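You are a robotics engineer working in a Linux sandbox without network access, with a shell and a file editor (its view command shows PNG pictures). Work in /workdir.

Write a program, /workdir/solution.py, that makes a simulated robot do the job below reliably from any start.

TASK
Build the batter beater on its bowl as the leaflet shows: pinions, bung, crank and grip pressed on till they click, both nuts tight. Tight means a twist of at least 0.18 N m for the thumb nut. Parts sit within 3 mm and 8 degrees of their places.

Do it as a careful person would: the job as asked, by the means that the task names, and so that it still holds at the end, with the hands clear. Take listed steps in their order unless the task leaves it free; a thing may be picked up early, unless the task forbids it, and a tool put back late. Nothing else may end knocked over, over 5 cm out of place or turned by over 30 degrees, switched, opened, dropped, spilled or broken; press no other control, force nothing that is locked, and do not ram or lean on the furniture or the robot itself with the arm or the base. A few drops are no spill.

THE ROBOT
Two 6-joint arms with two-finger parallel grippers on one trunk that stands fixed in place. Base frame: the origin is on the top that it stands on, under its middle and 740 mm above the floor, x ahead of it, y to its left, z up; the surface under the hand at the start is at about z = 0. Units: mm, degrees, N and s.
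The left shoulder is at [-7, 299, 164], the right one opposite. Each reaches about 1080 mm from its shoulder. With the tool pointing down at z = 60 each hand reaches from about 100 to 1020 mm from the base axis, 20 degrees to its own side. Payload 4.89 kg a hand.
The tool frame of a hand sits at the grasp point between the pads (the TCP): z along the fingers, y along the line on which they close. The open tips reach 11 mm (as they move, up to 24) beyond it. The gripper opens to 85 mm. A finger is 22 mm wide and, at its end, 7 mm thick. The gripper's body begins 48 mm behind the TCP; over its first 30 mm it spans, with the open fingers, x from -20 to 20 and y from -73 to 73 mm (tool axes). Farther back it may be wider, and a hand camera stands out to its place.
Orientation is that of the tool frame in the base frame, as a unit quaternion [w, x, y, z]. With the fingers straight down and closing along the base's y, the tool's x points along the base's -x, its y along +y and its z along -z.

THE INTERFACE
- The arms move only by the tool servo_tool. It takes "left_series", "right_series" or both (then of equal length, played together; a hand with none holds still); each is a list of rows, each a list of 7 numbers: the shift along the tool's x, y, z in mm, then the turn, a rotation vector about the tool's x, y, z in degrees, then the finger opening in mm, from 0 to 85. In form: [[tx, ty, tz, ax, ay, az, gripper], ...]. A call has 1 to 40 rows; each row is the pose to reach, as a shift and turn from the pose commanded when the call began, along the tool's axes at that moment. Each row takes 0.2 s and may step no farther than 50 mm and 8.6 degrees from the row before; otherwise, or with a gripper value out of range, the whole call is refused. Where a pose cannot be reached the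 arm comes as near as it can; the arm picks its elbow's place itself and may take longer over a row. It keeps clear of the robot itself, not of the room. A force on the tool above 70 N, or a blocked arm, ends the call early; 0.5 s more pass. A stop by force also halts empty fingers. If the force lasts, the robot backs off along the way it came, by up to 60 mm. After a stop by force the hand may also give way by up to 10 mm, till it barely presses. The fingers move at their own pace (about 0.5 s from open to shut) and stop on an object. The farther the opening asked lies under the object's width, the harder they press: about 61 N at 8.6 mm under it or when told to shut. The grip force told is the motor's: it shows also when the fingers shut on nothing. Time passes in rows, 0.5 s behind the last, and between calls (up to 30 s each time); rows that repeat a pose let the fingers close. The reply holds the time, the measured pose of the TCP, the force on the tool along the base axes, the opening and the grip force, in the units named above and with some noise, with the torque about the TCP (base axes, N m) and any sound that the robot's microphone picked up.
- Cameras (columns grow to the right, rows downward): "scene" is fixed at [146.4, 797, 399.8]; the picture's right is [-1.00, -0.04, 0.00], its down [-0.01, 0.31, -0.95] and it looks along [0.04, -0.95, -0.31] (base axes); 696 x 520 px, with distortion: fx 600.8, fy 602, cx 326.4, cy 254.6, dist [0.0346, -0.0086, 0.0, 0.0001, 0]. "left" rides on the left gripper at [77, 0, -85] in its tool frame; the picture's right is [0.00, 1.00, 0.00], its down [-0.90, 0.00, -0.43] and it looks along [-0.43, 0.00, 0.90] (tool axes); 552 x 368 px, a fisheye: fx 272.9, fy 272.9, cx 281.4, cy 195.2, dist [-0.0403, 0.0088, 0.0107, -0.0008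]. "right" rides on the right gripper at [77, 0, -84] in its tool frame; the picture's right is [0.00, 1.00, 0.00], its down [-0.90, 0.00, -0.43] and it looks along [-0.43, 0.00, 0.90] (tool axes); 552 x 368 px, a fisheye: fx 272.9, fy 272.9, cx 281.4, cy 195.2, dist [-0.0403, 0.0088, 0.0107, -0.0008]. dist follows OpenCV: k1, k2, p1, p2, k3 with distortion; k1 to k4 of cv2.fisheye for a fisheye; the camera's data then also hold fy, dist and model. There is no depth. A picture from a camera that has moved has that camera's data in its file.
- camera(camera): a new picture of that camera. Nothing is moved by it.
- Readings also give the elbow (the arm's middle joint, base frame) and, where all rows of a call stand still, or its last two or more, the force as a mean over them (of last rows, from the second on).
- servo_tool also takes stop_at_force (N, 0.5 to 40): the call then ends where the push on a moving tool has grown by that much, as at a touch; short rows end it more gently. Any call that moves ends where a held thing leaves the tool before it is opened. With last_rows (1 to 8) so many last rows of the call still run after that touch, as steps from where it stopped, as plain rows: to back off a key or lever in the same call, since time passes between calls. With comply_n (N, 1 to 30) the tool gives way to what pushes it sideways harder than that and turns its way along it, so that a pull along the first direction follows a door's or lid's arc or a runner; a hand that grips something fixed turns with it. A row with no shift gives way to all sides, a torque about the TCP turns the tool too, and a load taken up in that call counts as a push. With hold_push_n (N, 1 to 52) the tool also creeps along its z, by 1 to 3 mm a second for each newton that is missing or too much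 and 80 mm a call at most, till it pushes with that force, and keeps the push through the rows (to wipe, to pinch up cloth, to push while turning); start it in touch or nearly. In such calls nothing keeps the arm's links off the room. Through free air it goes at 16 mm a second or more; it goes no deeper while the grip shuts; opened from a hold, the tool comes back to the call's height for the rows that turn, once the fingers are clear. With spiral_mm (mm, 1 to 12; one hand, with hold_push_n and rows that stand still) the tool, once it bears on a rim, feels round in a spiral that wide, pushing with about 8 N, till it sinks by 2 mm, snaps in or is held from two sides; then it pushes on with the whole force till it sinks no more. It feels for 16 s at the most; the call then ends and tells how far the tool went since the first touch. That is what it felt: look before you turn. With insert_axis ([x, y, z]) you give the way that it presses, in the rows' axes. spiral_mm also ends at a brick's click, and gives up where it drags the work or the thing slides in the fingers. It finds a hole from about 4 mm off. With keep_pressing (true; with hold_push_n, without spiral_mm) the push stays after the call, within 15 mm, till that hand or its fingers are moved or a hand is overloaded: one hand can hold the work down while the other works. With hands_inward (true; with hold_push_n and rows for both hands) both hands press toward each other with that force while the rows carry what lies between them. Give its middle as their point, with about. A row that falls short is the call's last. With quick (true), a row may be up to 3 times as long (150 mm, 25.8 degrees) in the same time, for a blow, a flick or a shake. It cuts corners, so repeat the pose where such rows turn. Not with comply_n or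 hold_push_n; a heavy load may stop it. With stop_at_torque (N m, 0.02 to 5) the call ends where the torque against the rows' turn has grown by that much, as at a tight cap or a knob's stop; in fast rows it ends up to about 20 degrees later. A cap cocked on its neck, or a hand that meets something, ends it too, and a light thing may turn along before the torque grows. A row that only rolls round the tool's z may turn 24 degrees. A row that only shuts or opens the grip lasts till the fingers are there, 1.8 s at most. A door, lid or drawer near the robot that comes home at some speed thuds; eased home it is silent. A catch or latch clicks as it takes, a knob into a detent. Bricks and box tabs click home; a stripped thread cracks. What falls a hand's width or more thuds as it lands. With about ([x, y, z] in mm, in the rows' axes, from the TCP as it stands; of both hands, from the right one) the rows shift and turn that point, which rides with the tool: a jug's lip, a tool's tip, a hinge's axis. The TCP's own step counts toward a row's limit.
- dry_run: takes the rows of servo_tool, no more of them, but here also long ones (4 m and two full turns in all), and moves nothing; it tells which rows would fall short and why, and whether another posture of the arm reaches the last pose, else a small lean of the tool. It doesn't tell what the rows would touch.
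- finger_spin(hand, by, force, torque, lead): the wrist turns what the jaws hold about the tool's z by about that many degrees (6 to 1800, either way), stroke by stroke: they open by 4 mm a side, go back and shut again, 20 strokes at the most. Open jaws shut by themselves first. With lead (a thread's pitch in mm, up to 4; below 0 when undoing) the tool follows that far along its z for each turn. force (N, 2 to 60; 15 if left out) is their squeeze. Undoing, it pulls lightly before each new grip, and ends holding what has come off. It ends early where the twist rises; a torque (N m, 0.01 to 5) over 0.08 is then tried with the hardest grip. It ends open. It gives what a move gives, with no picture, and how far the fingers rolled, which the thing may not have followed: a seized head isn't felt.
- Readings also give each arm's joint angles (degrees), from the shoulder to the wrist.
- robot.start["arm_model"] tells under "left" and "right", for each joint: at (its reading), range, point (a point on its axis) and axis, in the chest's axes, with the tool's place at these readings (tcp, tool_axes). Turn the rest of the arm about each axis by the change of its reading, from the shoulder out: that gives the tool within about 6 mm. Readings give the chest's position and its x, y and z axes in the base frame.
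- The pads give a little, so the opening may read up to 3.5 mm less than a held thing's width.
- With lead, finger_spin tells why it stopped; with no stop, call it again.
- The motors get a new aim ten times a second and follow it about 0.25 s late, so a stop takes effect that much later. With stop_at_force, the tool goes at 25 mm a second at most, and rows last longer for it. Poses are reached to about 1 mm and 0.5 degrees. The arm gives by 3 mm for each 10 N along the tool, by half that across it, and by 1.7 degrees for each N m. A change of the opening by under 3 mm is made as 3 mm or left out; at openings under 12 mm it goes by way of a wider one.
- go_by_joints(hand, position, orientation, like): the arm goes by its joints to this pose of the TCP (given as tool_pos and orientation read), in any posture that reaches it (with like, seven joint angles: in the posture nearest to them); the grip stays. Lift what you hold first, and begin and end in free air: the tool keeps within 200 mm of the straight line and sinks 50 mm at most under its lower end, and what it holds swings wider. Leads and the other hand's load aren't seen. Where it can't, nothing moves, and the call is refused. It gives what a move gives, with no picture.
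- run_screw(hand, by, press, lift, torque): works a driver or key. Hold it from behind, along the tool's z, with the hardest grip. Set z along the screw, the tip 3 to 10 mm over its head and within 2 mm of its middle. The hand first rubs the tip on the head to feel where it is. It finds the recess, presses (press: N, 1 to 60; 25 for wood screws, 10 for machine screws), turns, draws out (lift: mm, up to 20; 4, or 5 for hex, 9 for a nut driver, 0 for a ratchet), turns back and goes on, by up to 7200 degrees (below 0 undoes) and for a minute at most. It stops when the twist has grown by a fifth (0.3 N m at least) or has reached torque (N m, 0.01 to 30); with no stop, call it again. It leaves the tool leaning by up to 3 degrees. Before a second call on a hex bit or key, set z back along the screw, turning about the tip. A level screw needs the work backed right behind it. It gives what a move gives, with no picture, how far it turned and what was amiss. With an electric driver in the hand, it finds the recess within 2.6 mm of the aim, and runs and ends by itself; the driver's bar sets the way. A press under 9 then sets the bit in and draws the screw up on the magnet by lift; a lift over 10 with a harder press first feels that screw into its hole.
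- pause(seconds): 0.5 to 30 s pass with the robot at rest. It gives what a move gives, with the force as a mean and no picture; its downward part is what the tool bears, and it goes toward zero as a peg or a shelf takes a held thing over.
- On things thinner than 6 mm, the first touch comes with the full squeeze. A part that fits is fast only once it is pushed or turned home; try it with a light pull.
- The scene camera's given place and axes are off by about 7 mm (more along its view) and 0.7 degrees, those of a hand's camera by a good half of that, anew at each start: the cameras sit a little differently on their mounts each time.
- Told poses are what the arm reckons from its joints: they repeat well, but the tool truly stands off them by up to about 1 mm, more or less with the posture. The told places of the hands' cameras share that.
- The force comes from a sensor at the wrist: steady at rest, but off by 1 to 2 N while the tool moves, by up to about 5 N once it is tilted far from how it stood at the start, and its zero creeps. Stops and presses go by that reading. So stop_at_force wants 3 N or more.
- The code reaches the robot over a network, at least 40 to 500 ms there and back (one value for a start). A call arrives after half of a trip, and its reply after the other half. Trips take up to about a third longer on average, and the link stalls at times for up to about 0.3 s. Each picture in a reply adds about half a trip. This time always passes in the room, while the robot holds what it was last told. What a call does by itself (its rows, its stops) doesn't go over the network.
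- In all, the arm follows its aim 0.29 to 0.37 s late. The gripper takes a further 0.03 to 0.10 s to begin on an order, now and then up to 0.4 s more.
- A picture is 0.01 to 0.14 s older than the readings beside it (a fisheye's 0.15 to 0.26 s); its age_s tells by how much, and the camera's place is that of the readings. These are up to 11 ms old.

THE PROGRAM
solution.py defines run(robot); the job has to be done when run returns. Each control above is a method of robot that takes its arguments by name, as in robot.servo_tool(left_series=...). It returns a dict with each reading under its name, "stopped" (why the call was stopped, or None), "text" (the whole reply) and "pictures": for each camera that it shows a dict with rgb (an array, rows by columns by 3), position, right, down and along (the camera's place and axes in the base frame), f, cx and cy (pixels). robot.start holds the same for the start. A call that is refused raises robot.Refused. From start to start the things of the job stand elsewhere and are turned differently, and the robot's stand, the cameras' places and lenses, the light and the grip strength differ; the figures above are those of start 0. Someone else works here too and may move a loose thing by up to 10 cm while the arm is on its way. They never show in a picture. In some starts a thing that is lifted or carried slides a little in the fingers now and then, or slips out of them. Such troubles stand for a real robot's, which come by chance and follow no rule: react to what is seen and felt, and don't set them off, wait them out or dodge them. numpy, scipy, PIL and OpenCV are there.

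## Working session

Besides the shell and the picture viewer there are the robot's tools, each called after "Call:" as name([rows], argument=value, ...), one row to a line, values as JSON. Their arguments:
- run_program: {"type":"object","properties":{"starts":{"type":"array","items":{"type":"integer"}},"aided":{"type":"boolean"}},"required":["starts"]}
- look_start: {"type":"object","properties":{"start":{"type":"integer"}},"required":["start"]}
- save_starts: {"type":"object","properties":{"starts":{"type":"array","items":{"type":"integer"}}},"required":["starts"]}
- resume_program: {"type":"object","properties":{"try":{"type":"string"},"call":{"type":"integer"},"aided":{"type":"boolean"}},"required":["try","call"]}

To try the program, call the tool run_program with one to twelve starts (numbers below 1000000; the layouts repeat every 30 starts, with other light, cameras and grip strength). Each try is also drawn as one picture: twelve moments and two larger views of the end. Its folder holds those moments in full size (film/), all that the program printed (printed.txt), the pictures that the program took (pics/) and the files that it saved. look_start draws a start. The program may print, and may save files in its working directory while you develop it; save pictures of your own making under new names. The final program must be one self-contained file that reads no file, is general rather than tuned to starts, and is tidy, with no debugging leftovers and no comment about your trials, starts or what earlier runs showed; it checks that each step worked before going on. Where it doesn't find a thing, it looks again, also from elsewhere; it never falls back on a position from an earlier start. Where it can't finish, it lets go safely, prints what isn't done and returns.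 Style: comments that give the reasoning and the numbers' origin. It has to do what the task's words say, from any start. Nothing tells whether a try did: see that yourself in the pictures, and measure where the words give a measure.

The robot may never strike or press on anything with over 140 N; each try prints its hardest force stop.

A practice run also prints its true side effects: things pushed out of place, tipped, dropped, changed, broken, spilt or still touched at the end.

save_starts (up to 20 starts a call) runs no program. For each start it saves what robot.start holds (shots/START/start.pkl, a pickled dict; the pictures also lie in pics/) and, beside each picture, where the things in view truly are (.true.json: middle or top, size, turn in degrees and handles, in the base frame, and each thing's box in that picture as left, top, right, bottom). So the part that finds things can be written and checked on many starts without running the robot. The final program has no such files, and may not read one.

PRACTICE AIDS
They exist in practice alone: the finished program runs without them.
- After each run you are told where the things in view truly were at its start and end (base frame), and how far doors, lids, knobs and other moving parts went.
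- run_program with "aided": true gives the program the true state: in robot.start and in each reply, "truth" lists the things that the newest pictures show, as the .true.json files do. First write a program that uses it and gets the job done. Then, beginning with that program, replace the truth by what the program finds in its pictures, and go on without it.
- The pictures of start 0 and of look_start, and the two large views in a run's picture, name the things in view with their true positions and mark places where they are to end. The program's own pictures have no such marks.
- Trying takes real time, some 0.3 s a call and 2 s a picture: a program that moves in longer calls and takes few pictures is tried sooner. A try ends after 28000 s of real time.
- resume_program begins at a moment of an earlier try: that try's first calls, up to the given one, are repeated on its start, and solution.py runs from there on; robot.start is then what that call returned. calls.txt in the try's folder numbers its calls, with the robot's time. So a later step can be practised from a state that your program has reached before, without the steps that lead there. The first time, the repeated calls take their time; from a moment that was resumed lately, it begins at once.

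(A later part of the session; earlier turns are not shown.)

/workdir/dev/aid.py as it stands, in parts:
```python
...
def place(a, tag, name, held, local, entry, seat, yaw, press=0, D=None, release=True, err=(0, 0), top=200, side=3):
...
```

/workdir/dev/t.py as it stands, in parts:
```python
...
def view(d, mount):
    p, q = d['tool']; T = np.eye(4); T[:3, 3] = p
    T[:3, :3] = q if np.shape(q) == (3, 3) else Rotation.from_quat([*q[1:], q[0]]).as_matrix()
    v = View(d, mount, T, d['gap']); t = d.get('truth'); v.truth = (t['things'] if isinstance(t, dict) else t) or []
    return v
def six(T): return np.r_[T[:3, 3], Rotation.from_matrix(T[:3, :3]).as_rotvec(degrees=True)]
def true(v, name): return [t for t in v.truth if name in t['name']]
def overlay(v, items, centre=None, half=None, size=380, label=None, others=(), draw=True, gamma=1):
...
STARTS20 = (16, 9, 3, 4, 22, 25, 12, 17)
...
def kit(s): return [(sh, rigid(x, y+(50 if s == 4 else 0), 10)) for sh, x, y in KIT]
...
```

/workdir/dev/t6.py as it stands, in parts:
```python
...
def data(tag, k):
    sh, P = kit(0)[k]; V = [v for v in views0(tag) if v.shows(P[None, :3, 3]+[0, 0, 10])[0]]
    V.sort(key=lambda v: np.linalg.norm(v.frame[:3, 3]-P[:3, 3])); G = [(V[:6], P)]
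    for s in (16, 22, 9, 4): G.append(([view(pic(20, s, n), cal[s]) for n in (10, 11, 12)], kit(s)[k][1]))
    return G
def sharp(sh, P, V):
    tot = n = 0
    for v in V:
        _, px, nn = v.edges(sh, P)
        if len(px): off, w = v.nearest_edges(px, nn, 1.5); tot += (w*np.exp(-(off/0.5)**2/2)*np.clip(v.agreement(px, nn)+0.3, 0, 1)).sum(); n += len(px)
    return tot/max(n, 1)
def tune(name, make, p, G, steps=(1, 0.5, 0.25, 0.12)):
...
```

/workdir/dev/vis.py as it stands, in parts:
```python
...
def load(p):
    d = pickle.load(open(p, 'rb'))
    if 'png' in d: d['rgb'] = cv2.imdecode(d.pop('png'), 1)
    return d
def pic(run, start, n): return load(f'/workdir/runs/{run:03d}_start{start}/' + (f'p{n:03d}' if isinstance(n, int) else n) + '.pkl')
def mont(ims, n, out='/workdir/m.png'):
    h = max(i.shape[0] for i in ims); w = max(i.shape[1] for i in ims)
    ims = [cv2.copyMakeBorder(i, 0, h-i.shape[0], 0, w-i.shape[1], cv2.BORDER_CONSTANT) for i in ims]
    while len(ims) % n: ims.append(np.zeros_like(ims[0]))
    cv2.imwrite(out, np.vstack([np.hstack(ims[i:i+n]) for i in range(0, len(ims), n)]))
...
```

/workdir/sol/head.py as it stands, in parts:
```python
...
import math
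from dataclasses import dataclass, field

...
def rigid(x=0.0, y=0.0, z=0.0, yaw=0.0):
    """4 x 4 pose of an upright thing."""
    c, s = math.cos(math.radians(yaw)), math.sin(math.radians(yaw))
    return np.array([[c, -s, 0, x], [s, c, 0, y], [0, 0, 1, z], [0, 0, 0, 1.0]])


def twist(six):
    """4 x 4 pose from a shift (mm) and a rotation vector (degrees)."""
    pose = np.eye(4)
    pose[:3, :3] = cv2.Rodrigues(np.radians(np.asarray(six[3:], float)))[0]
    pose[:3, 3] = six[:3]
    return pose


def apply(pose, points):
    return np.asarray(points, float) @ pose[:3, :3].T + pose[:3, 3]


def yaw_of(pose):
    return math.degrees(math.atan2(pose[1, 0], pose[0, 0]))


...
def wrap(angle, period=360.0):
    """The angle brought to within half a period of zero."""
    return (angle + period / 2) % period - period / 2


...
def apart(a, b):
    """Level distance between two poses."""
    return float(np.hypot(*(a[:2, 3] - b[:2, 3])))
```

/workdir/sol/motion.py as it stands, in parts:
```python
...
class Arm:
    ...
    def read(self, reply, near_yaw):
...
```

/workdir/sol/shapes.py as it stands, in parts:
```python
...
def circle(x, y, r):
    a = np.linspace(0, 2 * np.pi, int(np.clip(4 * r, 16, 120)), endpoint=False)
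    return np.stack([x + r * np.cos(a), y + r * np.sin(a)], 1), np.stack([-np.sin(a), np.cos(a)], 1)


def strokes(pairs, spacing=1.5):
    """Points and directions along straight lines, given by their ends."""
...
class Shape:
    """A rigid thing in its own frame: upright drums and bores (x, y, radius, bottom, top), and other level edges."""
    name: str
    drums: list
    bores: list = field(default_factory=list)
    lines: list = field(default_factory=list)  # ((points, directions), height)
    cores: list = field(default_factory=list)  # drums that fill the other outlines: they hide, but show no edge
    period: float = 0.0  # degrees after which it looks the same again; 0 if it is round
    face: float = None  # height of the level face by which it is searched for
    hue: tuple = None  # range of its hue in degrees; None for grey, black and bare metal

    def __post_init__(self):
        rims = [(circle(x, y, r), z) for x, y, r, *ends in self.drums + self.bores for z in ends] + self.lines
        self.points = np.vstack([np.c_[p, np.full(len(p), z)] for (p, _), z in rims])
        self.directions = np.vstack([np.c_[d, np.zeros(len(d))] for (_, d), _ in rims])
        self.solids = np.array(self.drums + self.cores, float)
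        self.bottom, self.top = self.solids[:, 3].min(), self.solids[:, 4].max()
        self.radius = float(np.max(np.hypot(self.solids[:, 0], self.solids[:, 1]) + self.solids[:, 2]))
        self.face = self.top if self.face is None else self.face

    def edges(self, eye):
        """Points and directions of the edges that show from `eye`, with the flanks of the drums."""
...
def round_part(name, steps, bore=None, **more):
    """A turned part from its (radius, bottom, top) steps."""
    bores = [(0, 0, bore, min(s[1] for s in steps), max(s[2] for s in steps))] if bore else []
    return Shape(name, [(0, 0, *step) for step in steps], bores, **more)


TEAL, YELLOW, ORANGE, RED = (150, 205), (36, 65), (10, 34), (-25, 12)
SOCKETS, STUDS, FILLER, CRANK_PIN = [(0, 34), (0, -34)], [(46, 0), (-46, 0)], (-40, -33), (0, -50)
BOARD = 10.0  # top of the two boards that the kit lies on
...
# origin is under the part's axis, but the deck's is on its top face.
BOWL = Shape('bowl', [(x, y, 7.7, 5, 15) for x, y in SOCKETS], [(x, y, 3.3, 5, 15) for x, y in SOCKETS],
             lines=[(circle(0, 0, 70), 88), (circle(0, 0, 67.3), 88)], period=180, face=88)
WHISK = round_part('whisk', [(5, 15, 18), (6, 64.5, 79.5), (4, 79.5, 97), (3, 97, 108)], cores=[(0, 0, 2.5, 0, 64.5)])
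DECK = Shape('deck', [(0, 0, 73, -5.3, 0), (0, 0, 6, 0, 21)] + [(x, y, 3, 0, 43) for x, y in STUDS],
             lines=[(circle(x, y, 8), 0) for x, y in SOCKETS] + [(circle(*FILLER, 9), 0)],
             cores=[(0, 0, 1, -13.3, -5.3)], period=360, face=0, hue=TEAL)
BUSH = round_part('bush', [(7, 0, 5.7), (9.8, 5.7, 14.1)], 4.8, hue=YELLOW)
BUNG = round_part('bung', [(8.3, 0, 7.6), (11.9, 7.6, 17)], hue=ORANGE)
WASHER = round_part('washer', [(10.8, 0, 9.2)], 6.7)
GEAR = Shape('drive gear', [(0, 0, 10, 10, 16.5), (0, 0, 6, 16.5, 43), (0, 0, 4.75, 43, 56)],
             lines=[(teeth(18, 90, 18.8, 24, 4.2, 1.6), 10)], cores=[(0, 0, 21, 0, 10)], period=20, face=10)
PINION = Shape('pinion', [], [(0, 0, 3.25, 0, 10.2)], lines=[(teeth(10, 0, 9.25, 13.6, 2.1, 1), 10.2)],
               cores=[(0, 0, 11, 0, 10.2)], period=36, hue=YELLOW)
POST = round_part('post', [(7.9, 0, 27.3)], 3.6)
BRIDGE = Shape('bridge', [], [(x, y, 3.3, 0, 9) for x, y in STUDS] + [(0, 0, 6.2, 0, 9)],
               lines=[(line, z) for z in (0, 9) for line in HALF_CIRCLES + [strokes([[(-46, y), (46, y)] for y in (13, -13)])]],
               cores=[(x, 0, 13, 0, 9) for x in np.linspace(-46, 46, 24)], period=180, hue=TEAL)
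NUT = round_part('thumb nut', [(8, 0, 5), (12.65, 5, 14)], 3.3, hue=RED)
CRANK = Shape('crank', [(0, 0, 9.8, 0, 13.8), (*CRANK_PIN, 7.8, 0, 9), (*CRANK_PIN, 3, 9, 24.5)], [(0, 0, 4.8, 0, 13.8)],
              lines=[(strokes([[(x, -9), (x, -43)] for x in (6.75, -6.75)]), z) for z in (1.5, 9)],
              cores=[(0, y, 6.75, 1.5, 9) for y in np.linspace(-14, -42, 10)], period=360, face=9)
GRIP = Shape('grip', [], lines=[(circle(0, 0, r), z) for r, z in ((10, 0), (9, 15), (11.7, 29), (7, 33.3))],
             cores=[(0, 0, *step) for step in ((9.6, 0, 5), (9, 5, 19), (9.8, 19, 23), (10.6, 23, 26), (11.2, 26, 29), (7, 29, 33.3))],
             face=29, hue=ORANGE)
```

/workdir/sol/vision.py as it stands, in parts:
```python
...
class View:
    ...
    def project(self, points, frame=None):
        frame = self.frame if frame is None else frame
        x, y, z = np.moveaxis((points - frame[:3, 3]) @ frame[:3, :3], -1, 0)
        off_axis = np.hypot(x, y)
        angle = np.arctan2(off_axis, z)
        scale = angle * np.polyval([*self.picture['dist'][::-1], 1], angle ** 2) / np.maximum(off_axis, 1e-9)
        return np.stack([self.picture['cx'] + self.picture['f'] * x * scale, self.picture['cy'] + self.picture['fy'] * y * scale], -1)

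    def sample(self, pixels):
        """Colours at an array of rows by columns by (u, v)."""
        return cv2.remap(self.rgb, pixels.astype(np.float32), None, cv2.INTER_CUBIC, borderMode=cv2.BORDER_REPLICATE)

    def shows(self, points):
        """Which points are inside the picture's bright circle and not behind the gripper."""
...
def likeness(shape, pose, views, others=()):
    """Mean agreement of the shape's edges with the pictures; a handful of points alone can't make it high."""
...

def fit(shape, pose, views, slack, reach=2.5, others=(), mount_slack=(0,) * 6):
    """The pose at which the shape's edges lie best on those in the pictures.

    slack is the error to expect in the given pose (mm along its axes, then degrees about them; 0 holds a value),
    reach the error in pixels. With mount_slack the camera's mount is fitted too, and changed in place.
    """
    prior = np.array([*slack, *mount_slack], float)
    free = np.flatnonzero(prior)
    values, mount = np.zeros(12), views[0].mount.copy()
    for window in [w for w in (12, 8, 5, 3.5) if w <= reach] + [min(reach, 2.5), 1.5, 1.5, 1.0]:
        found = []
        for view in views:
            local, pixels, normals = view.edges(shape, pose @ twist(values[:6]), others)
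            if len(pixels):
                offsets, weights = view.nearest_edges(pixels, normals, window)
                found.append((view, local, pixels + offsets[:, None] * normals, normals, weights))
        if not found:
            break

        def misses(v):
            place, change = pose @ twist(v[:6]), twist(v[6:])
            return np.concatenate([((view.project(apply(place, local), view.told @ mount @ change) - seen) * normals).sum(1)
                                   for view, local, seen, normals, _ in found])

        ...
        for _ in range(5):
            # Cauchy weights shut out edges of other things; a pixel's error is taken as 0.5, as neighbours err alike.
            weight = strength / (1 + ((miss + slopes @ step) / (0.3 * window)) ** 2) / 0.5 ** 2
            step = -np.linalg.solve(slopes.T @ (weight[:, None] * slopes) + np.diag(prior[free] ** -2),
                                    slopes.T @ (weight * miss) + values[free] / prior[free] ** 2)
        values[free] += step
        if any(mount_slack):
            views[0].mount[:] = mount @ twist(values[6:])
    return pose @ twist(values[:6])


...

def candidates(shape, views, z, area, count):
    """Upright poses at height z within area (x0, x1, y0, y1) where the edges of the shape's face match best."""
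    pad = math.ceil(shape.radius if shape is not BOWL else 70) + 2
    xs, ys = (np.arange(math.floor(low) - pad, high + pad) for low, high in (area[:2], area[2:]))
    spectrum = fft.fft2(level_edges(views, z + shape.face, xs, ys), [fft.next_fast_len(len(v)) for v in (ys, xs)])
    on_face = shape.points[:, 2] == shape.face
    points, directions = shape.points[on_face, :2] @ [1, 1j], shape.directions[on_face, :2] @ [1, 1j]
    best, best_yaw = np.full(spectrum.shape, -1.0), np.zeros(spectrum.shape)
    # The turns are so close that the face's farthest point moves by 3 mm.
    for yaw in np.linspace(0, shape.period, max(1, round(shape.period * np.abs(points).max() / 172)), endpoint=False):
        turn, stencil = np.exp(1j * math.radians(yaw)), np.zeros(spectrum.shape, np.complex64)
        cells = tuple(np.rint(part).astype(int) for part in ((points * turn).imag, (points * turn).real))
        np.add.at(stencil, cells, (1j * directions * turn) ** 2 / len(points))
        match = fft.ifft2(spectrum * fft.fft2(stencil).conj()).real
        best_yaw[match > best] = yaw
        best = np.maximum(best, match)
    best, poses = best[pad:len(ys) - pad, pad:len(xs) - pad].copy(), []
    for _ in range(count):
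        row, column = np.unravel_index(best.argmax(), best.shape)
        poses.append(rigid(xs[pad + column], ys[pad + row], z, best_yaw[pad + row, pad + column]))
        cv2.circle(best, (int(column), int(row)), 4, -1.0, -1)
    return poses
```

View /workdir/m.png

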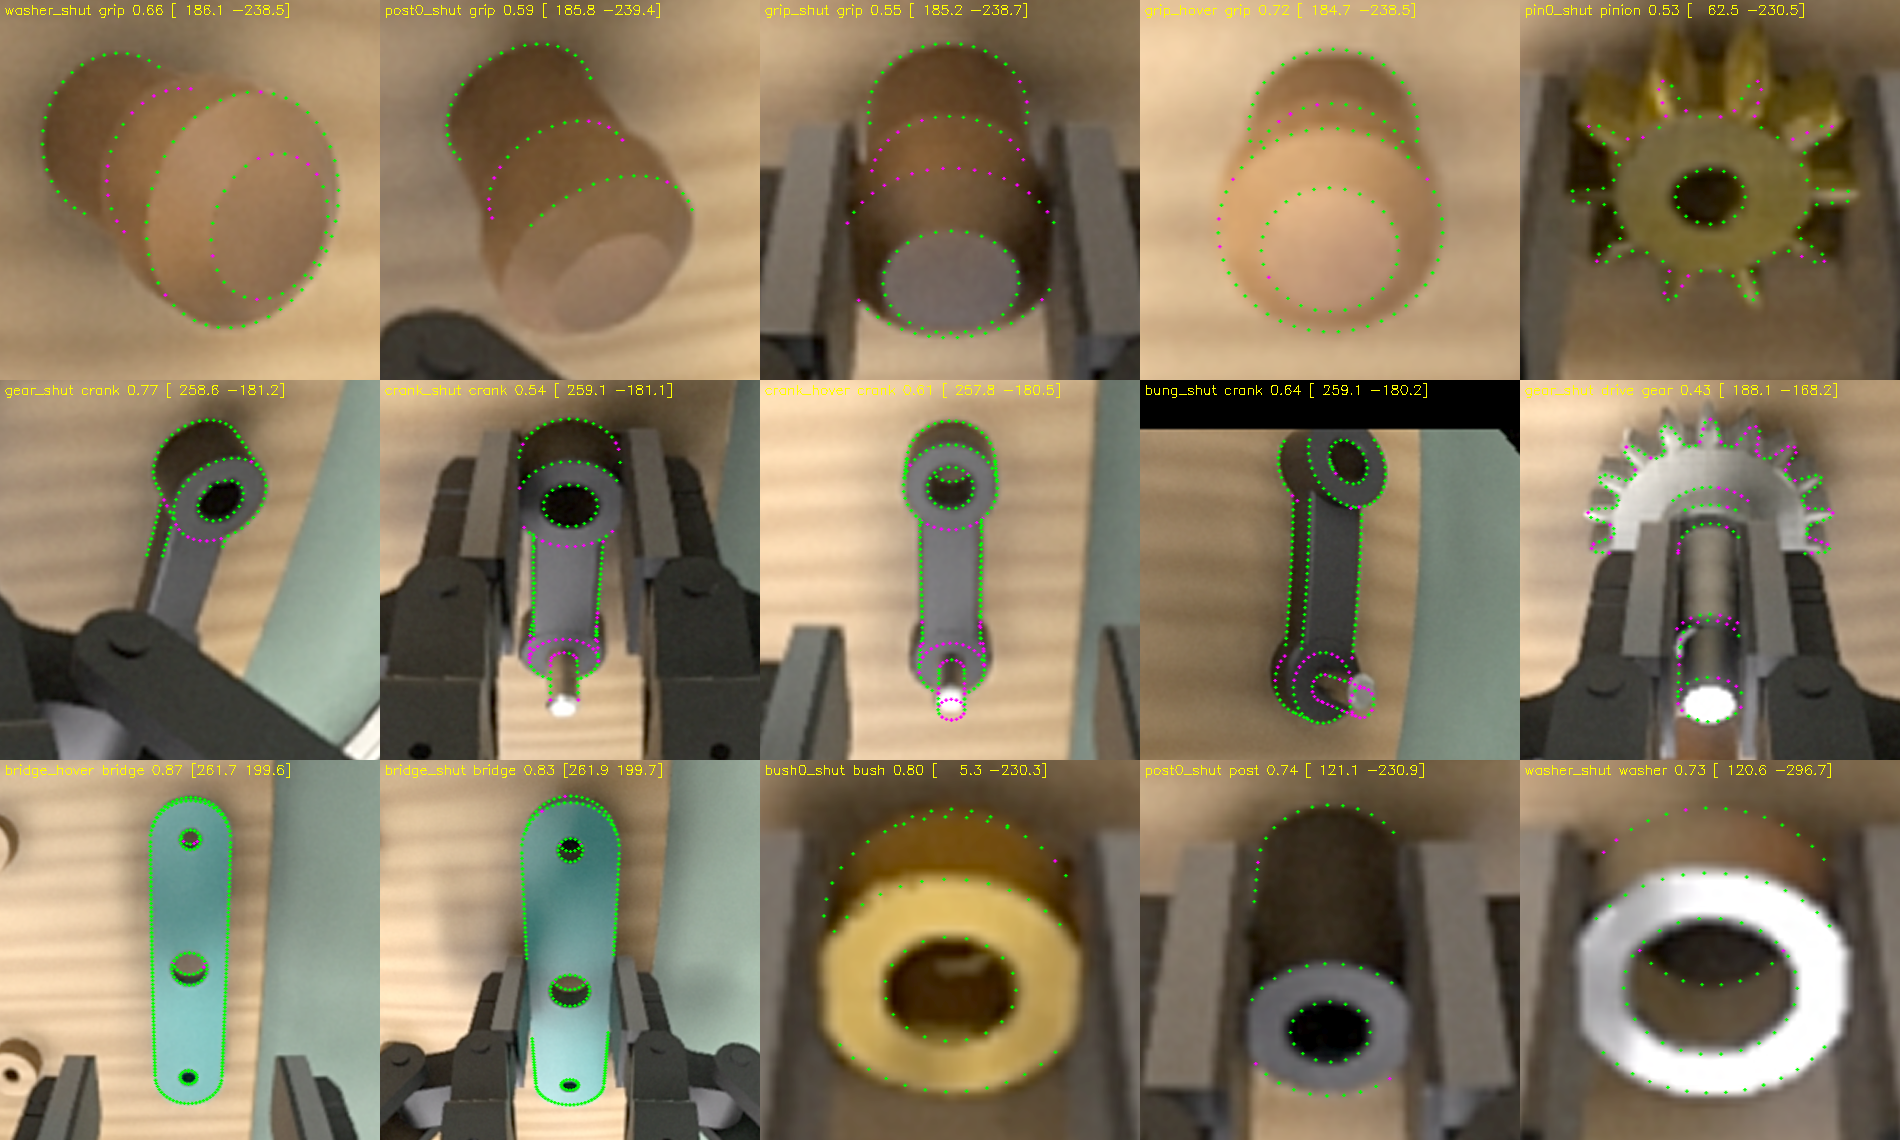

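```bash
cd /workdir/dev && cat > t7.py <<'E'
from t6 import *
def crank(r, h, b, w, a0, a1, br, b1, top, L, pr):
    return Shape('', [(0, 0, r, 0, h), (0, -L, br, 0, b1), (0, -L, pr, b1, top)], [(0, 0, b, 0, h)], lines=[(strokes([[(x, -9), (x, -42)] for x in (w, -w)]), z) for z in (a0, a1)], cores=[(0, y, w, a0, a1) for y in np.linspace(-14, -42, 10)], period=360)
G = data('crank', 12)
tune('crank r h bore w a0 a1 br b1 top L pr', crank, (9.8, 13.8, 4.8, 6.75, 1.5, 9, 8.5, 10, 24, 49, 2.8), G, steps=(1, 0.5, 0.25))
tune('crank r h bore w a0 a1 br b1 top L pr', crank, (9.8, 13.8, 4.8, 6.75, 2, 10, 9, 11, 22, 50, 2.8), G, steps=(1, 0.5, 0.25))
calr = pickle.load(open('cal20r.pkl', 'rb')); GB, GW = [], []
for s in STARTS20:
    V = [view(pic(20, s, n), calr[s]) for n in range(9)]; t = true(V[1], 'gear deck')[0]
    D = fit(DECK, rigid(*t['centre'][:2], 23.3, t['yaw']+90), V[1:6], (2, 2, 0.01, 0, 0, 2), mount_slack=(4, 4, 4, .6, .6, .6))
    t = true(V[0], 'bowl')[0]; GB.append(([V[0], V[8]], rigid(*t['centre'][:2], 0, t['yaw']+90)))
    p = V[7].tool[:2, 3]; GW.append(([V[1], V[2], V[6], V[7]], rigid(*p, 10)))
pickle.dump(calr, open('cal20r.pkl', 'wb'))
def bowl(R, r, h, sr, z0, z1, b): return Shape('bowl', [(x, y, sr, z0, z1) for x, y in SOCKETS], [(x, y, b, z0, z1) for x, y in SOCKETS], lines=[(circle(0, 0, R), h), (circle(0, 0, r), h)], period=180)
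tune('bowl R r h sr z0 z1 bore', bowl, (70, 67.3, 88, 7.7, 5, 15, 3.3), GB, steps=(0.5, 0.25, 0.12))
def whisk(r0, a, b, r1, c, d, r2, e, r3, f): return round_part('', [(r0, a, b), (r1, c, d), (r2, d, e), (r3, e, f)], cores=[(0, 0, 2.5, 0, c)])
tune('whisk', whisk, (5, 15, 18, 6, 64.5, 79.5, 4, 97, 3, 108), GW, steps=(0.5, 0.25, 0.12))
ims = []
for k in (0, 4):
    V, P = GB[k]; P = fit(BOWL, P, V, (1, 1, 1, 0, 0, 2)); ims += [overlay(v, [(BOWL, P)], size=470, label=f'{likeness(BOWL, P, [v]):.2f} {six(P)}') for v in V]
    V, P = GW[k]; P = fit(WHISK, P, V, (1, 1, 1, 0, 0, 0)); ims += [overlay(v, [(WHISK, P)], size=470, label=f'{likeness(WHISK, P, [v]):.2f} {six(P)}') for v in V]
mont(ims, 4)
E
python3 t7.py
```

```text
crank r h bore w a0 a1 br b1 top L pr [ 9.8  13.8   4.8   6.75  1.5   9.    9.   10.   23.5  48.5   2.8 ] 0.651 [0.75, 0.76, 0.77, 0.72, 0.77] [ 258.74 -180.48]
crank r h bore w a0 a1 br b1 top L pr [ 9.8  14.05  4.8   6.75  2.    9.25  9.    8.5  23.75 48.5   2.8 ] 0.66 [0.77, 0.8, 0.8, 0.77, 0.8] [ 258.48 -180.55]
bowl R r h sr z0 z1 bore [70.5  67.68 88.    7.45  6.25 19.99  3.3 ] 0.705 [0.87, 0.83, 0.81, 0.81, 0.83, 0.76, 0.85, 0.88] [155.   -20.03]
whisk [  4.25  19.37  19.     6.37  66.49  80.12   3.88  97.5    2.88 107.75] 0.535 [0.59, 0.64, 0.6, 0.64, 0.62, 0.62, 0.56, 0.54] [191.9  154.96]
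```

View /workdir/m.png

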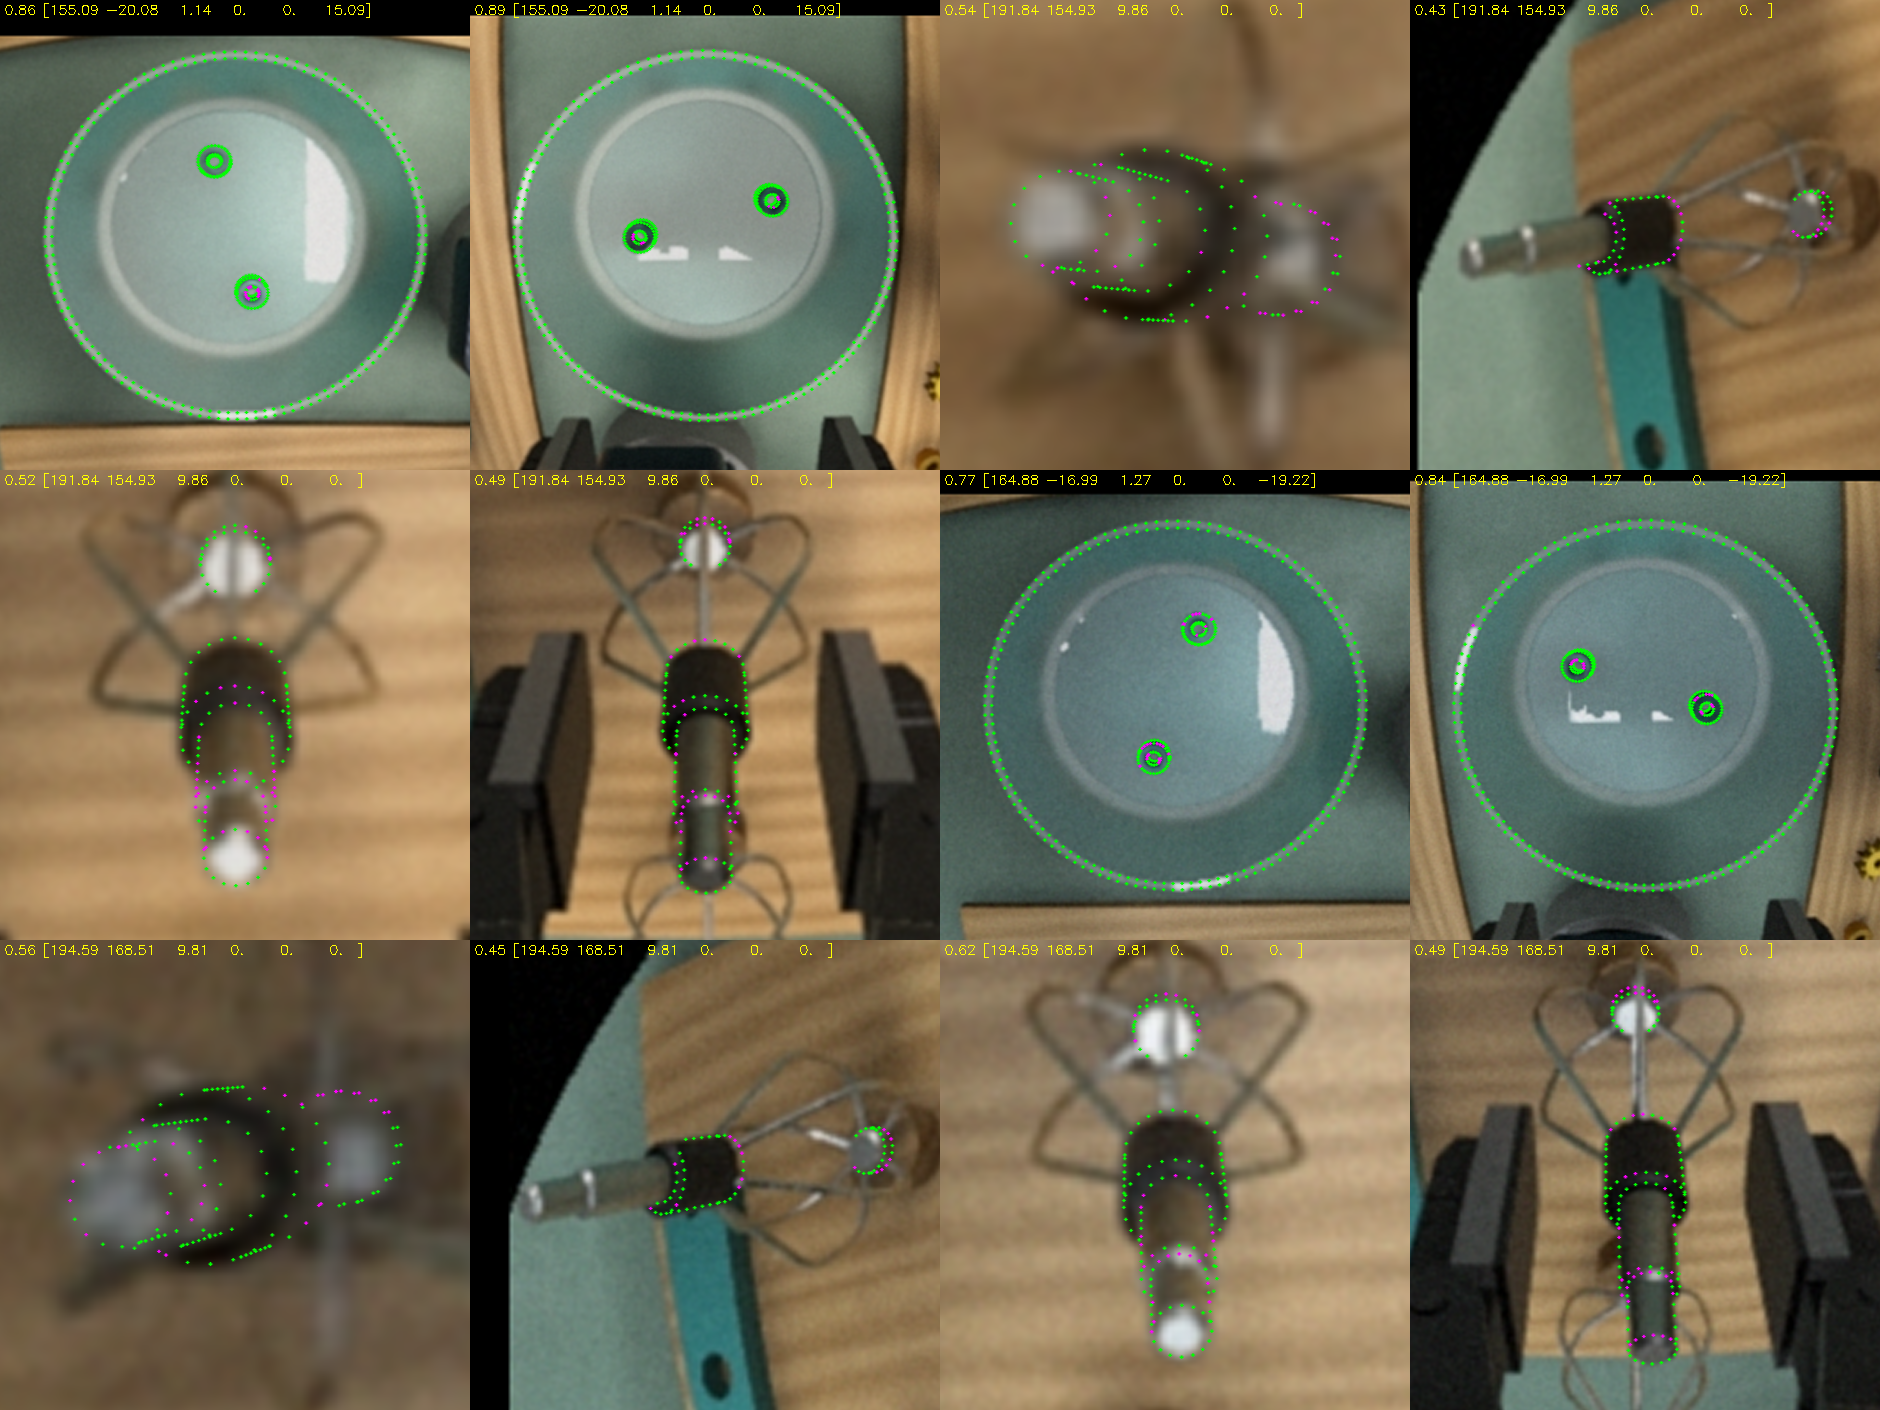

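```bash
cd /workdir && python3 - <<'E'
p='sol/shapes.py'; s=open(p).read()
s=s.replace("(-40, -33), (0, -50)","(-40, -33), (0, -48.3)")
s=s.replace("""[(0, 0, 9.8, 0, 13.8), (*CRANK_PIN, 7.8, 0, 9), (*CRANK_PIN, 3, 9, 24.5)], [(0, 0, 4.8, 0, 13.8)],
              lines=[(strokes([[(x, -9), (x, -43)] for x in (6.75, -6.75)]), z) for z in (1.5, 9)],
              cores=[(0, y, 6.75, 1.5, 9)""","""[(0, 0, 9.8, 0, 14), (*CRANK_PIN, 9, 0, 9), (*CRANK_PIN, 2.8, 9, 23.8)], [(0, 0, 4.8, 0, 14)],
              lines=[(strokes([[(x, -9), (x, -41)] for x in (6.75, -6.75)]), z) for z in (2, 9)],
              cores=[(0, y, 6.75, 2, 9)""")
s=s.replace("[(5, 15, 18), (6, 64.5, 79.5), (4, 79.5, 97), (3, 97, 108)], cores=[(0, 0, 2.5, 0, 64.5)])","[(6.4, 66, 80), (3.9, 80, 97.5), (2.9, 97.5, 107.8)], lines=[(circle(0, 0, 4.3), 19)],\n                   cores=[(0, 0, 2.5, 0, 18)], face=80)")
s=s.replace("(circle(0, 0, 70), 88), (circle(0, 0, 67.3), 88)","(circle(0, 0, 70.5), 88), (circle(0, 0, 67.6), 88)")
open(p,'w').write(s)
E
cat >> sol/vision.py <<'E'


def colour_of(shape, pose, views):
    """Hue (degrees), saturation and brightness of the shape's broad faces in the pictures."""
    broad = shape.solids[shape.solids[:, 2] > 0.6 * shape.solids[:, 2].max()]
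    points = apply(pose, [(x + 0.75 * r * c, y + 0.75 * r * s, top) for x, y, r, _, top in broad
                          for c, s in map(heading, range(0, 360, 30))])
    colours = np.vstack([view.sample(view.project(points)[None])[0][view.shows(points)] for view in views] + [[128] * 3])
    return cv2.cvtColor(np.median(colours, 0).astype(np.float32)[None, None] / 255, cv2.COLOR_RGB2HSV)[0, 0]
E
cd dev && cat > t8.py <<'E'
from t6 import *
calr = pickle.load(open('cal20r.pkl', 'rb')); np.set_printoptions(precision=2)
m = np.eye(4); V = [view(pic(11, 0, n), m) for n in ('d_hover', 'd_open')]+[view(pic(9, 0, n), m) for n in ('w0_hover', 'w1_hover', 'w0_up')]
D = fit(DECK, rigid(52, 200, 23.3), V, (.5, .5, 0.01, 0, 0, 1), reach=12, mount_slack=(4, 4, 6, .6, .6, .6)); print(six(m), six(D)); pickle.dump(m, open('cal0r.pkl', 'wb'))
G = [([view(pic(9, 0, n), m) for n in ('bowl0', 'w0_hover', 'w0_open')], rigid(153, -13, 0, 2))]
for s in STARTS20:
    V = [view(pic(20, s, n), calr[s]) for n in (0, 5, 6, 7, 8)]; t = true(V[0], 'bowl')[0]; G.append((V, rigid(*t['centre'][:2], 0, t['yaw']+90)))
G = [(V, fit(BOWL, P, V, (1, 1, 0, 0, 0, 2))) for V, P in G]
for z in (12, 14, 15, 16, 17, 18, 20):
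    sh = Shape('bowl', [], lines=[(circle(x, y, r), z) for x, y in SOCKETS for r in (7.5, 3.3)], cores=[(0, 0, 1, 0, 1)]); print(z, np.mean([sharp(sh, P, V) for V, P in G]).round(3), end='; ')
print()
for sh in (BUSH, BUNG, WASHER, GEAR, PINION, POST, NUT, CRANK, GRIP):
    T, F, C, FC = [], [], [], []; t0 = time.time()
    for s in STARTS20:
        V = [view(pic(20, s, n), cal[s]) for n in (9, 10)]; want = [P for k, P in kit(s) if k is sh]; got = 0
        for c in candidates(sh, V, 10, (-40, 330, -350, -80), 8):
            P = fit(sh, c, V, (1.5, 1.5, 0, 0, 0, 4*bool(sh.period))); l = likeness(sh, P, V); col = colour_of(sh, P, V)
            if any(apart(P, w) < 1.5 and (not sh.period or abs(wrap(yaw_of(P), sh.period)) < 4) for w in want): T.append(l); C.append(col); got += 1
            else: F.append((l, *col, *P[:2, 3]))
        if got < len(want): print('  MISSED', sh.name, s)
    C = np.array(C); C[:, 0] = wrap(C[:, 0]-60)+60
    print(sh.name, 'true', np.round([min(T), max(T)], 2), 'hsv', C.min(0), C.max(0), f'{(time.time()-t0)/8:.1f}s\n   false', *np.array(sorted(F)[::-1][:40:10]))
E
python3 t8.py
```

```text
Traceback (most recent call last):
  File "/workdir/dev/t8.py", line 3, in <module>
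    m = np.eye(4); V = [view(pic(11, 0, n), m) for n in ('d_hover', 'd_open')]+[view(pic(9, 0, n), m) for n in ('w0_hover', 'w1_hover', 'w0_up')]
                                                                                ~~~~^^^^^^^^^^^^^^^^^
  File "/workdir/dev/t.py", line 12, in view
    v = View(d, mount, T, d['gap']); t = d.get('truth'); v.truth = (t['things'] if isinstance(t, dict) else t) or []
                          ~^^^^^^^
KeyError: 'gap'
```

```bash
cd /workdir/dev && sed -i "s/d\['gap'\]/d.get('gap', 34)/" t.py && python3 t8.py
```

```text
[-1.09  0.04 -4.12  0.13  0.26 -0.15] [ 52.47 200.2   23.3    0.     0.     0.1 ]
12 0.298; 14 0.305; 15 0.32; 16 0.337; 17 0.372; 18 0.423; 20 0.456; 
bush true [0.69 0.78] hsv [36.27  0.61  0.57] [43.48  0.73  0.91] 0.2s
   false [   0.68  315.5     0.04    0.11  257.84 -180.  ] [   0.65   30.51    0.2     0.57  120.83 -292.49] [   0.51    3.67    0.74    0.48    3.46 -293.29] [   0.45   28.37    0.23    0.26  120.25 -163.31]
bung true [0.69 0.77] hsv [21.94  0.72  0.48] [25.14  0.79  0.62] 0.1s
   false [   0.84    2.06    0.68    0.68   63.67 -294.39] [   0.81    2.16    0.7     0.67   63.67 -294.37] [   0.78    3.8     0.65    0.75   63.69 -244.57] [   0.52   40.94    0.62    0.61    9.04 -164.16]
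washer true [0.74 0.81] hsv [9.19 0.03 0.56] [44.83  0.2   0.73] 0.1s
   false [   0.63   43.77    0.61    0.84    1.52 -164.32] [   0.59   44.67    0.62    0.71    5.3  -164.28] [   0.56   42.12    0.61    0.83    1.   -114.55] [   0.51   41.14    0.66    0.68    5.79 -164.36]
drive gear true [0.45 0.56] hsv [21.94  0.03  0.49] [60.   0.2  0.6] 0.2s
   false [   0.2    29.4     0.46    0.37  256.38 -179.78] [   0.14   32.5     0.49    0.53    3.43 -163.35] [   0.14   32.42    0.37    0.69    3.18 -164.23] [   0.11   33.      0.51    0.5     3.16 -231.02]
pinion true [0.35 0.64] hsv [41.05  0.46  0.71] [50.37  0.65  0.98] 0.1s
   false [   0.23   30.24    0.5     0.42  267.22 -140.99] [   0.18   38.65    0.38    0.72   68.14 -174.98] [   0.17   28.98    0.59    0.39  266.83 -191.46] [   0.15   40.9     0.04    0.5   177.47 -164.43]
post true [0.71 0.86] hsv [-94.04   0.02   0.22] [239.26   0.22   0.51] 0.1s
   false [   0.45   41.38    0.62    0.76   10.34 -162.16] [   0.41   37.89    0.1     0.68  120.46 -239.51] [   0.35   15.86    0.12    0.14  252.47 -178.38] [   0.32   39.34    0.07    0.11  251.18 -179.07]
thumb nut true [0.78 0.85] hsv [1.47 0.65 0.48] [4.85 0.76 0.75] 0.2s
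   false [   0.62   24.39    0.78    0.5   185.61 -299.58] [   0.51   40.5     0.65    0.66    6.43 -113.2 ] [   0.41    8.34    0.66    0.48    8.99 -290.71] [   0.37   35.16    0.3     0.52  118.26 -293.24]
crank true [0.66 0.73] hsv [1.55 0.04 0.12] [67.72  0.25  0.16] 0.6s
   false [   0.54    9.01    0.1     0.12  257.69 -227.57] [   0.51   26.21    0.24    0.15  257.67 -227.48] [   0.46   45.42    0.05    0.12  257.57 -229.98] [   0.34   25.11    0.18    0.13  251.07 -176.64]
grip true [0.51 0.66] hsv [26.3   0.53  0.33] [29.21  0.65  0.41] 0.1s
   false [   0.47    4.35    0.7     0.69   11.08 -290.39] [   0.43    2.4     0.67    0.66   66.96 -286.81] [   0.4    39.76    0.54    0.65   14.98 -162.66] [   0.37   41.54    0.56    0.64   15.   -163.33]
```

```bash
cd /workdir && python3 - <<'E'
p='sol/shapes.py'; s=open(p).read()
s=s.replace("""    hue: tuple = None  # range of its hue in degrees; None for grey, black and bare metal
""","""    colour: tuple = ((-180, 180), (0, 1), (0, 1))  # ranges of hue (degrees), saturation and brightness
    least: float = 0.5  # likeness from which it counts as seen
""")
s=s.replace("""TEAL, YELLOW, ORANGE, RED = (150, 205), (36, 65), (10, 34), (-25, 12)
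""","""def joined(base, parts):
    \"\"\"One shape from base and the (shape, pose) parts on it. Teeth only hide, since a gear may have turned.\"\"\"
    drums, bores, lines, cores = list(base.drums), list(base.bores), list(base.lines), list(base.cores)
    for shape, pose in parts:
        for own, new in ((shape.drums, drums), (shape.bores, bores), (shape.cores, cores)):
            new += [(*apply(pose, [x, y, 0])[:2], r, low + pose[2, 3], high + pose[2, 3]) for x, y, r, low, high in own]
        if shape in (GEAR, PINION):
            cores.append((*pose[:2, 3], np.abs(shape.points[:, :2]).max(), pose[2, 3], pose[2, 3] + shape.face))
        else:
            turn = pose[:2, :2].T
            lines += [((points @ turn + pose[:2, 3], directions @ turn), z + pose[2, 3]) for (points, directions), z in shape.lines]
    return replace(base, drums=drums, bores=bores, lines=lines, cores=cores)


# Wide enough for a colour cast, the hand's shadow and some glare; they only tell apart parts of like outline.
TEAL, YELLOW = ((140, 215), (0.15, 1), (0, 1)), ((32, 70), (0.3, 1), (0, 1))
RED, ORANGE, BROWN = ((-30, 12), (0.2, 1), (0, 1)), ((12, 34), (0.45, 1), (0, 1)), ((12, 36), (0.25, 1), (0, 1))
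METAL, BLACK = ((-180, 180), (0, 0.4), (0.2, 1)), ((-180, 180), (0, 0.45), (0, 0.65))
""")
s=s.replace("BOWL = Shape('bowl', [(x, y, 7.7, 5, 15) for x, y in SOCKETS], [(x, y, 3.3, 5, 15) for x, y in SOCKETS],","BOWL = Shape('bowl', [(x, y, 7.5, 6, 20) for x, y in SOCKETS], [(x, y, 3.3, 6, 20) for x, y in SOCKETS],")
s=s.replace("face=0, hue=TEAL","face=0, colour=TEAL").replace("period=180, hue=TEAL","period=180, colour=TEAL").replace("4.8, hue=YELLOW","4.8, colour=YELLOW").replace("period=36, hue=YELLOW","period=36, colour=YELLOW, least=0.3")
s=s.replace("17)], hue=ORANGE","17)], colour=ORANGE").replace("face=29, hue=ORANGE","face=29, colour=BROWN, least=0.4").replace("hue=RED","colour=RED")
s=s.replace("9.2)], 6.7)","9.2)], 6.7, colour=METAL)").replace("period=20, face=10)","period=20, face=10,\n             colour=METAL, least=0.33)").replace("27.3)], 3.6)","27.3)], 3.6, colour=BLACK)").replace("period=360, face=9)","period=360, face=9, colour=BLACK)")
s=s.replace("0, 18)], face=80)","0, 18)], face=80, colour=BLACK, least=0.4)")
s=s.replace("""        self.bottom, self.top = self.solids[:, 3].min(), self.solids[:, 4].max()
        self.radius = float(np.max(np.hypot(self.solids[:, 0], self.solids[:, 1]) + self.solids[:, 2]))
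""","""        self.bottom, self.top = self.solids[:, 3].min(), max(self.solids[:, 4].max(), self.points[:, 2].max())
        self.radius = float(np.hypot(self.points[:, 0], self.points[:, 1]).max())
""")
open(p,'w').write(s)
p='sol/head.py'; s=open(p).read(); s=s.replace("import dataclass, field","import dataclass, field, replace"); open(p,'w').write(s)
p='sol/vision.py'; s=open(p).read()
s=s.replace("def fit(shape, pose, views, slack, reach=2.5, others=(), mount_slack=(0,) * 6):","def fit(shape, pose, views, slack, reach=2.5, others=(), about=None, mount_slack=(0,) * 6):")
s=s.replace("""    slack is the error to expect in the given pose (mm along its axes, then degrees about them; 0 holds a value),
    reach the error in pixels. With mount_slack the camera's mount is fitted too, and changed in place.
    \"\"\"
""","""    slack is the error to expect in the given pose (mm along the axes of the frame `about`, by default its own, then
    degrees about them; 0 holds a value), reach the error in pixels. With mount_slack the camera's mount is fitted
    too, and changed in place.
    \"\"\"
    about = pose if about is None else about
    within = np.linalg.inv(about) @ pose
""")
s=s.replace("view.edges(shape, pose @ twist(values[:6]), others)","view.edges(shape, about @ twist(values[:6]) @ within, others)").replace("place, change = pose @ twist(v[:6]), twist(v[6:])","place, change = about @ twist(v[:6]) @ within, twist(v[6:])").replace("    return pose @ twist(values[:6])","    return about @ twist(values[:6]) @ within")
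s=s.replace("math.ceil(shape.radius if shape is not BOWL else 70) + 2","math.ceil(shape.radius) + 2")
s=s.replace("""    # The turns are so close that the face's farthest point moves by 3 mm.
    for yaw in np.linspace(0, shape.period, max(1, round(shape.period * np.abs(points).max() / 172)), endpoint=False):
""","""    for yaw in turns(shape):
""")
s=s.replace("""def candidates(shape""","""def turns(shape):
    \"\"\"Yaws through the shape's period, so close that its farthest point moves by 3 mm (172 = 3 mm x 180 / pi).\"\"\"
    return np.linspace(0, shape.period, max(1, round(shape.period * shape.radius / 172)), endpoint=False)


def candidates(shape""")
i=s.index("def colour_of")
s=s[:i]+'''def has_colour(shape, pose, views):
    """Whether the shape's broad faces have its colour in one of the pictures (in another they may glare)."""
    broad = shape.solids[shape.solids[:, 2] > 0.7 * shape.solids[:, 2].max()]
    points = apply(pose, [(x + 0.75 * r * c, y + 0.75 * r * s, top) for x, y, r, _, top in broad
                          for c, s in map(heading, range(0, 360, 30))])
    (hue_low, hue_high), *others = shape.colour
    for view in views:
        colours = view.sample(view.project(points)[None])[0][view.shows(points)]
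        if len(colours):
            hue, *rest = cv2.cvtColor(np.clip(np.median(colours, 0)[None, None] / 255, 0, 1), cv2.COLOR_RGB2HSV)[0, 0]
            if (hue - hue_low) % 360 <= hue_high - hue_low and all(low <= v <= high for v, (low, high) in zip(rest, others)):
                return True
    return False


def find(shape, views, heights, area, others=(), count=5):
    """(likeness, pose) wherever the shape is seen upright with its bottom at one of the heights, the best first."""
    found = []
    for z in heights:
        for pose in candidates(shape, views, z - shape.bottom * (shape is not BOWL), area, count):
            if shape.period and shape.radius > 70:  # a rim alone doesn't tell the turn
                pose = max((pose @ rigid(yaw=yaw) for yaw in turns(shape)), key=lambda p: likeness(shape, p, views, others))
            pose = fit(shape, pose, views, (1.5, 1.5, 0, 0, 0, 3 * bool(shape.period)), 3.5, others)
            score = likeness(shape, pose, views, others)
            if score > shape.least and has_colour(shape, pose, views):
                found.append((score, pose))
    found.sort(key=lambda item: -item[0])
    return [(score, pose) for i, (score, pose) in enumerate(found) if all(apart(pose, p) > 15 for _, p in found[:i])]


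def around(pose, reach):
    x, y = pose[:2, 3]
    return x - reach, x + reach, y - reach, y + reach
'''
open(p,'w').write(s)
E
cd dev && cat > t9.py <<'E'
from t import *
calr = pickle.load(open('cal20r.pkl', 'rb')); cal = pickle.load(open('cal20l.pkl', 'rb'))
f = lambda L: ' '.join(f'{s:.2f}@({p[0,3]:.1f},{p[1,3]:.1f},{p[2,3]:.0f},{yaw_of(p):.1f})' for s, p in L)
for s in STARTS20:
    V = [view(pic(20, s, n), calr[s]) for n in range(9)]; t0 = time.time()
    print(s, 'whisk', f(find(WHISK, V[:2], [10], (-30, 330, 80, 360))), '| one', f(find(WHISK, V[6:7], [10], around(V[6].tool, 20))), '| bowl', f(find(BOWL, V[:1], [0], (60, 300, -120, 130), count=2)), true(V[0], 'bowl')[0]['centre'], true(V[0], 'bowl')[0]['yaw']+90, '| bridge', f(find(BRIDGE, V[:2], [10, 0], (-30, 330, 80, 360))), f'{time.time()-t0:.1f}s')
for s in STARTS20[:4]:
    V = [view(pic(20, s, n), cal[s]) for n in (9, 10)]; t0 = time.time()
    print(s, *[sh.name+' '+f(find(sh, V, [10, 0], (-60, 330, -370, -60))) for sh in (BUSH, BUNG, WASHER, GEAR, PINION, POST, NUT, CRANK, GRIP)], f'{time.time()-t0:.1f}s', sep=' | ')
E
python3 t9.py
```

```text
16 whisk 0.59@(192.0,155.0,10,0.0) | one 0.53@(191.8,155.1,10,0.0) | bowl 0.87@(155.1,-20.0,0,-164.8) [155.0, -20.0, 44.0] 15.0 | bridge 0.89@(262.4,200.4,10,90.0) 1.6s
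9 whisk 0.57@(192.0,154.5,10,0.0) 0.55@(191.7,245.0,10,0.0) | one 0.60@(191.4,155.1,10,0.0) | bowl 0.81@(161.6,-9.2,0,176.1) [162.0, -9.0, 44.0] -3.0 | bridge 0.89@(262.1,199.7,10,90.0) 1.7s
3 whisk 0.53@(191.4,166.5,10,0.0) | one 0.59@(191.3,166.6,10,0.0) | bowl 0.77@(161.7,-17.0,0,161.4) [162.0, -17.0, 44.0] -18.0 | bridge 0.88@(264.0,209.1,10,87.4) 1.8s
4 whisk 0.57@(192.4,204.7,10,0.0) 0.50@(192.3,294.7,10,0.0) | one 0.58@(192.4,204.6,10,0.0) | bowl 0.75@(133.4,44.8,0,176.9) [133.0, 44.0, 44.0] -3.0 | bridge 0.91@(262.7,250.0,10,90.0) 1.7s
22 whisk 0.55@(194.9,168.6,10,0.0) | one 0.61@(194.7,168.7,10,0.0) | bowl 0.81@(165.1,-17.2,0,161.3) [165.0, -17.0, 44.0] -19.0 | bridge 0.89@(265.3,213.9,10,90.0) 1.6s
25 whisk 0.60@(196.1,254.7,10,0.0) 0.51@(190.7,164.2,10,0.0) | one 0.56@(190.3,164.4,10,0.0) | bowl 0.71@(138.6,-26.2,0,-171.6) [139.0, -26.0, 44.0] 6.0 | bridge 0.88@(263.9,206.0,10,86.6) 1.5s
12 whisk  | one 0.60@(192.4,155.1,10,0.0) | bowl 0.83@(163.9,-19.2,0,-172.0) [163.0, -20.0, 44.0] 8.0 | bridge 0.90@(263.1,200.7,10,90.0) 1.6s
17 whisk  | one 0.52@(190.8,248.1,10,0.0) | bowl 0.87@(141.3,-21.4,0,5.8) [142.0, -22.0, 44.0] 6.0 | bridge 0.90@(264.0,208.7,10,94.0) 1.6s
16 | bush 0.75@(5.0,-230.0,10,0.0) 0.74@(5.2,-164.3,10,0.0) | bung 0.75@(184.9,-297.4,10,0.0) | washer 0.77@(120.8,-295.9,10,0.0) | drive gear 0.45@(187.9,-167.9,10,-0.2) | pinion 0.58@(63.1,-164.1,10,0.2) 0.53@(63.0,-230.0,10,0.6) | post 0.86@(121.1,-230.1,10,0.0) 0.81@(121.1,-164.1,10,0.0) | thumb nut 0.85@(62.9,-296.1,10,0.0) 0.82@(1.3,-299.7,0,0.0) | crank 0.72@(258.2,-180.0,10,-0.9) 0.53@(262.5,-229.3,0,179.3) | grip 0.59@(185.2,-238.1,10,0.0) 0.49@(121.0,-290.9,0,0.0) 0.48@(6.9,-293.4,0,0.0) 0.47@(184.2,-296.0,0,0.0) | 3.3s
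9 | bush 0.75@(5.2,-230.0,10,0.0) 0.74@(5.3,-164.3,10,0.0) | bung 0.71@(184.9,-297.8,10,0.0) | washer 0.74@(121.0,-296.0,10,0.0) | drive gear 0.47@(188.0,-167.8,10,0.0) | pinion 0.49@(63.1,-229.9,10,0.2) 0.49@(63.1,-164.0,10,-0.2) | post 0.83@(121.1,-230.0,10,0.0) 0.76@(121.1,-164.0,10,0.0) | thumb nut 0.82@(63.0,-296.2,10,0.0) 0.82@(5.0,-296.0,10,0.0) | crank 0.54@(263.0,-182.2,0,0.2) 0.51@(258.0,-227.6,10,179.6) | grip 0.51@(185.3,-238.3,10,0.0) 0.47@(184.2,-296.5,0,0.0) | 3.3s
3 | bush 0.78@(5.2,-230.0,10,0.0) 0.76@(5.2,-164.2,10,0.0) | bung 0.76@(184.7,-297.6,10,0.0) | washer 0.75@(120.8,-295.9,10,0.0) | drive gear 0.48@(187.9,-168.0,10,-0.3) | pinion 0.57@(63.1,-164.1,10,-0.0) 0.53@(63.1,-229.9,10,-0.1) | post 0.86@(121.0,-230.0,10,0.0) 0.79@(120.9,-164.0,10,0.0) | thumb nut 0.84@(5.0,-295.9,10,0.0) 0.84@(63.0,-296.1,10,0.0) | crank 0.71@(258.1,-180.1,10,-0.6) 0.54@(257.7,-227.6,10,179.5) | grip 0.57@(185.1,-238.3,10,0.0) 0.47@(183.8,-296.3,0,0.0) | 3.5s
4 | bush 0.75@(5.3,-114.3,10,0.0) 0.73@(5.3,-180.1,10,0.0) 0.59@(119.5,-113.9,10,0.0) | bung 0.73@(184.9,-247.4,10,0.0) | washer 0.81@(121.1,-245.9,10,0.0) | drive gear 0.56@(188.0,-118.2,10,-0.2) | pinion 0.58@(63.2,-114.2,10,0.2) 0.54@(63.2,-180.0,10,0.3) | post 0.85@(121.0,-180.2,10,0.0) 0.71@(120.9,-113.9,10,0.0) | thumb nut 0.83@(5.1,-245.9,10,0.0) 0.79@(63.0,-246.0,10,0.0) | crank 0.69@(258.1,-130.1,10,-0.7) 0.51@(257.8,-177.6,10,179.8) | grip 0.64@(185.2,-188.0,10,0.0) 0.44@(184.0,-246.4,0,0.0) | 3.7s
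```

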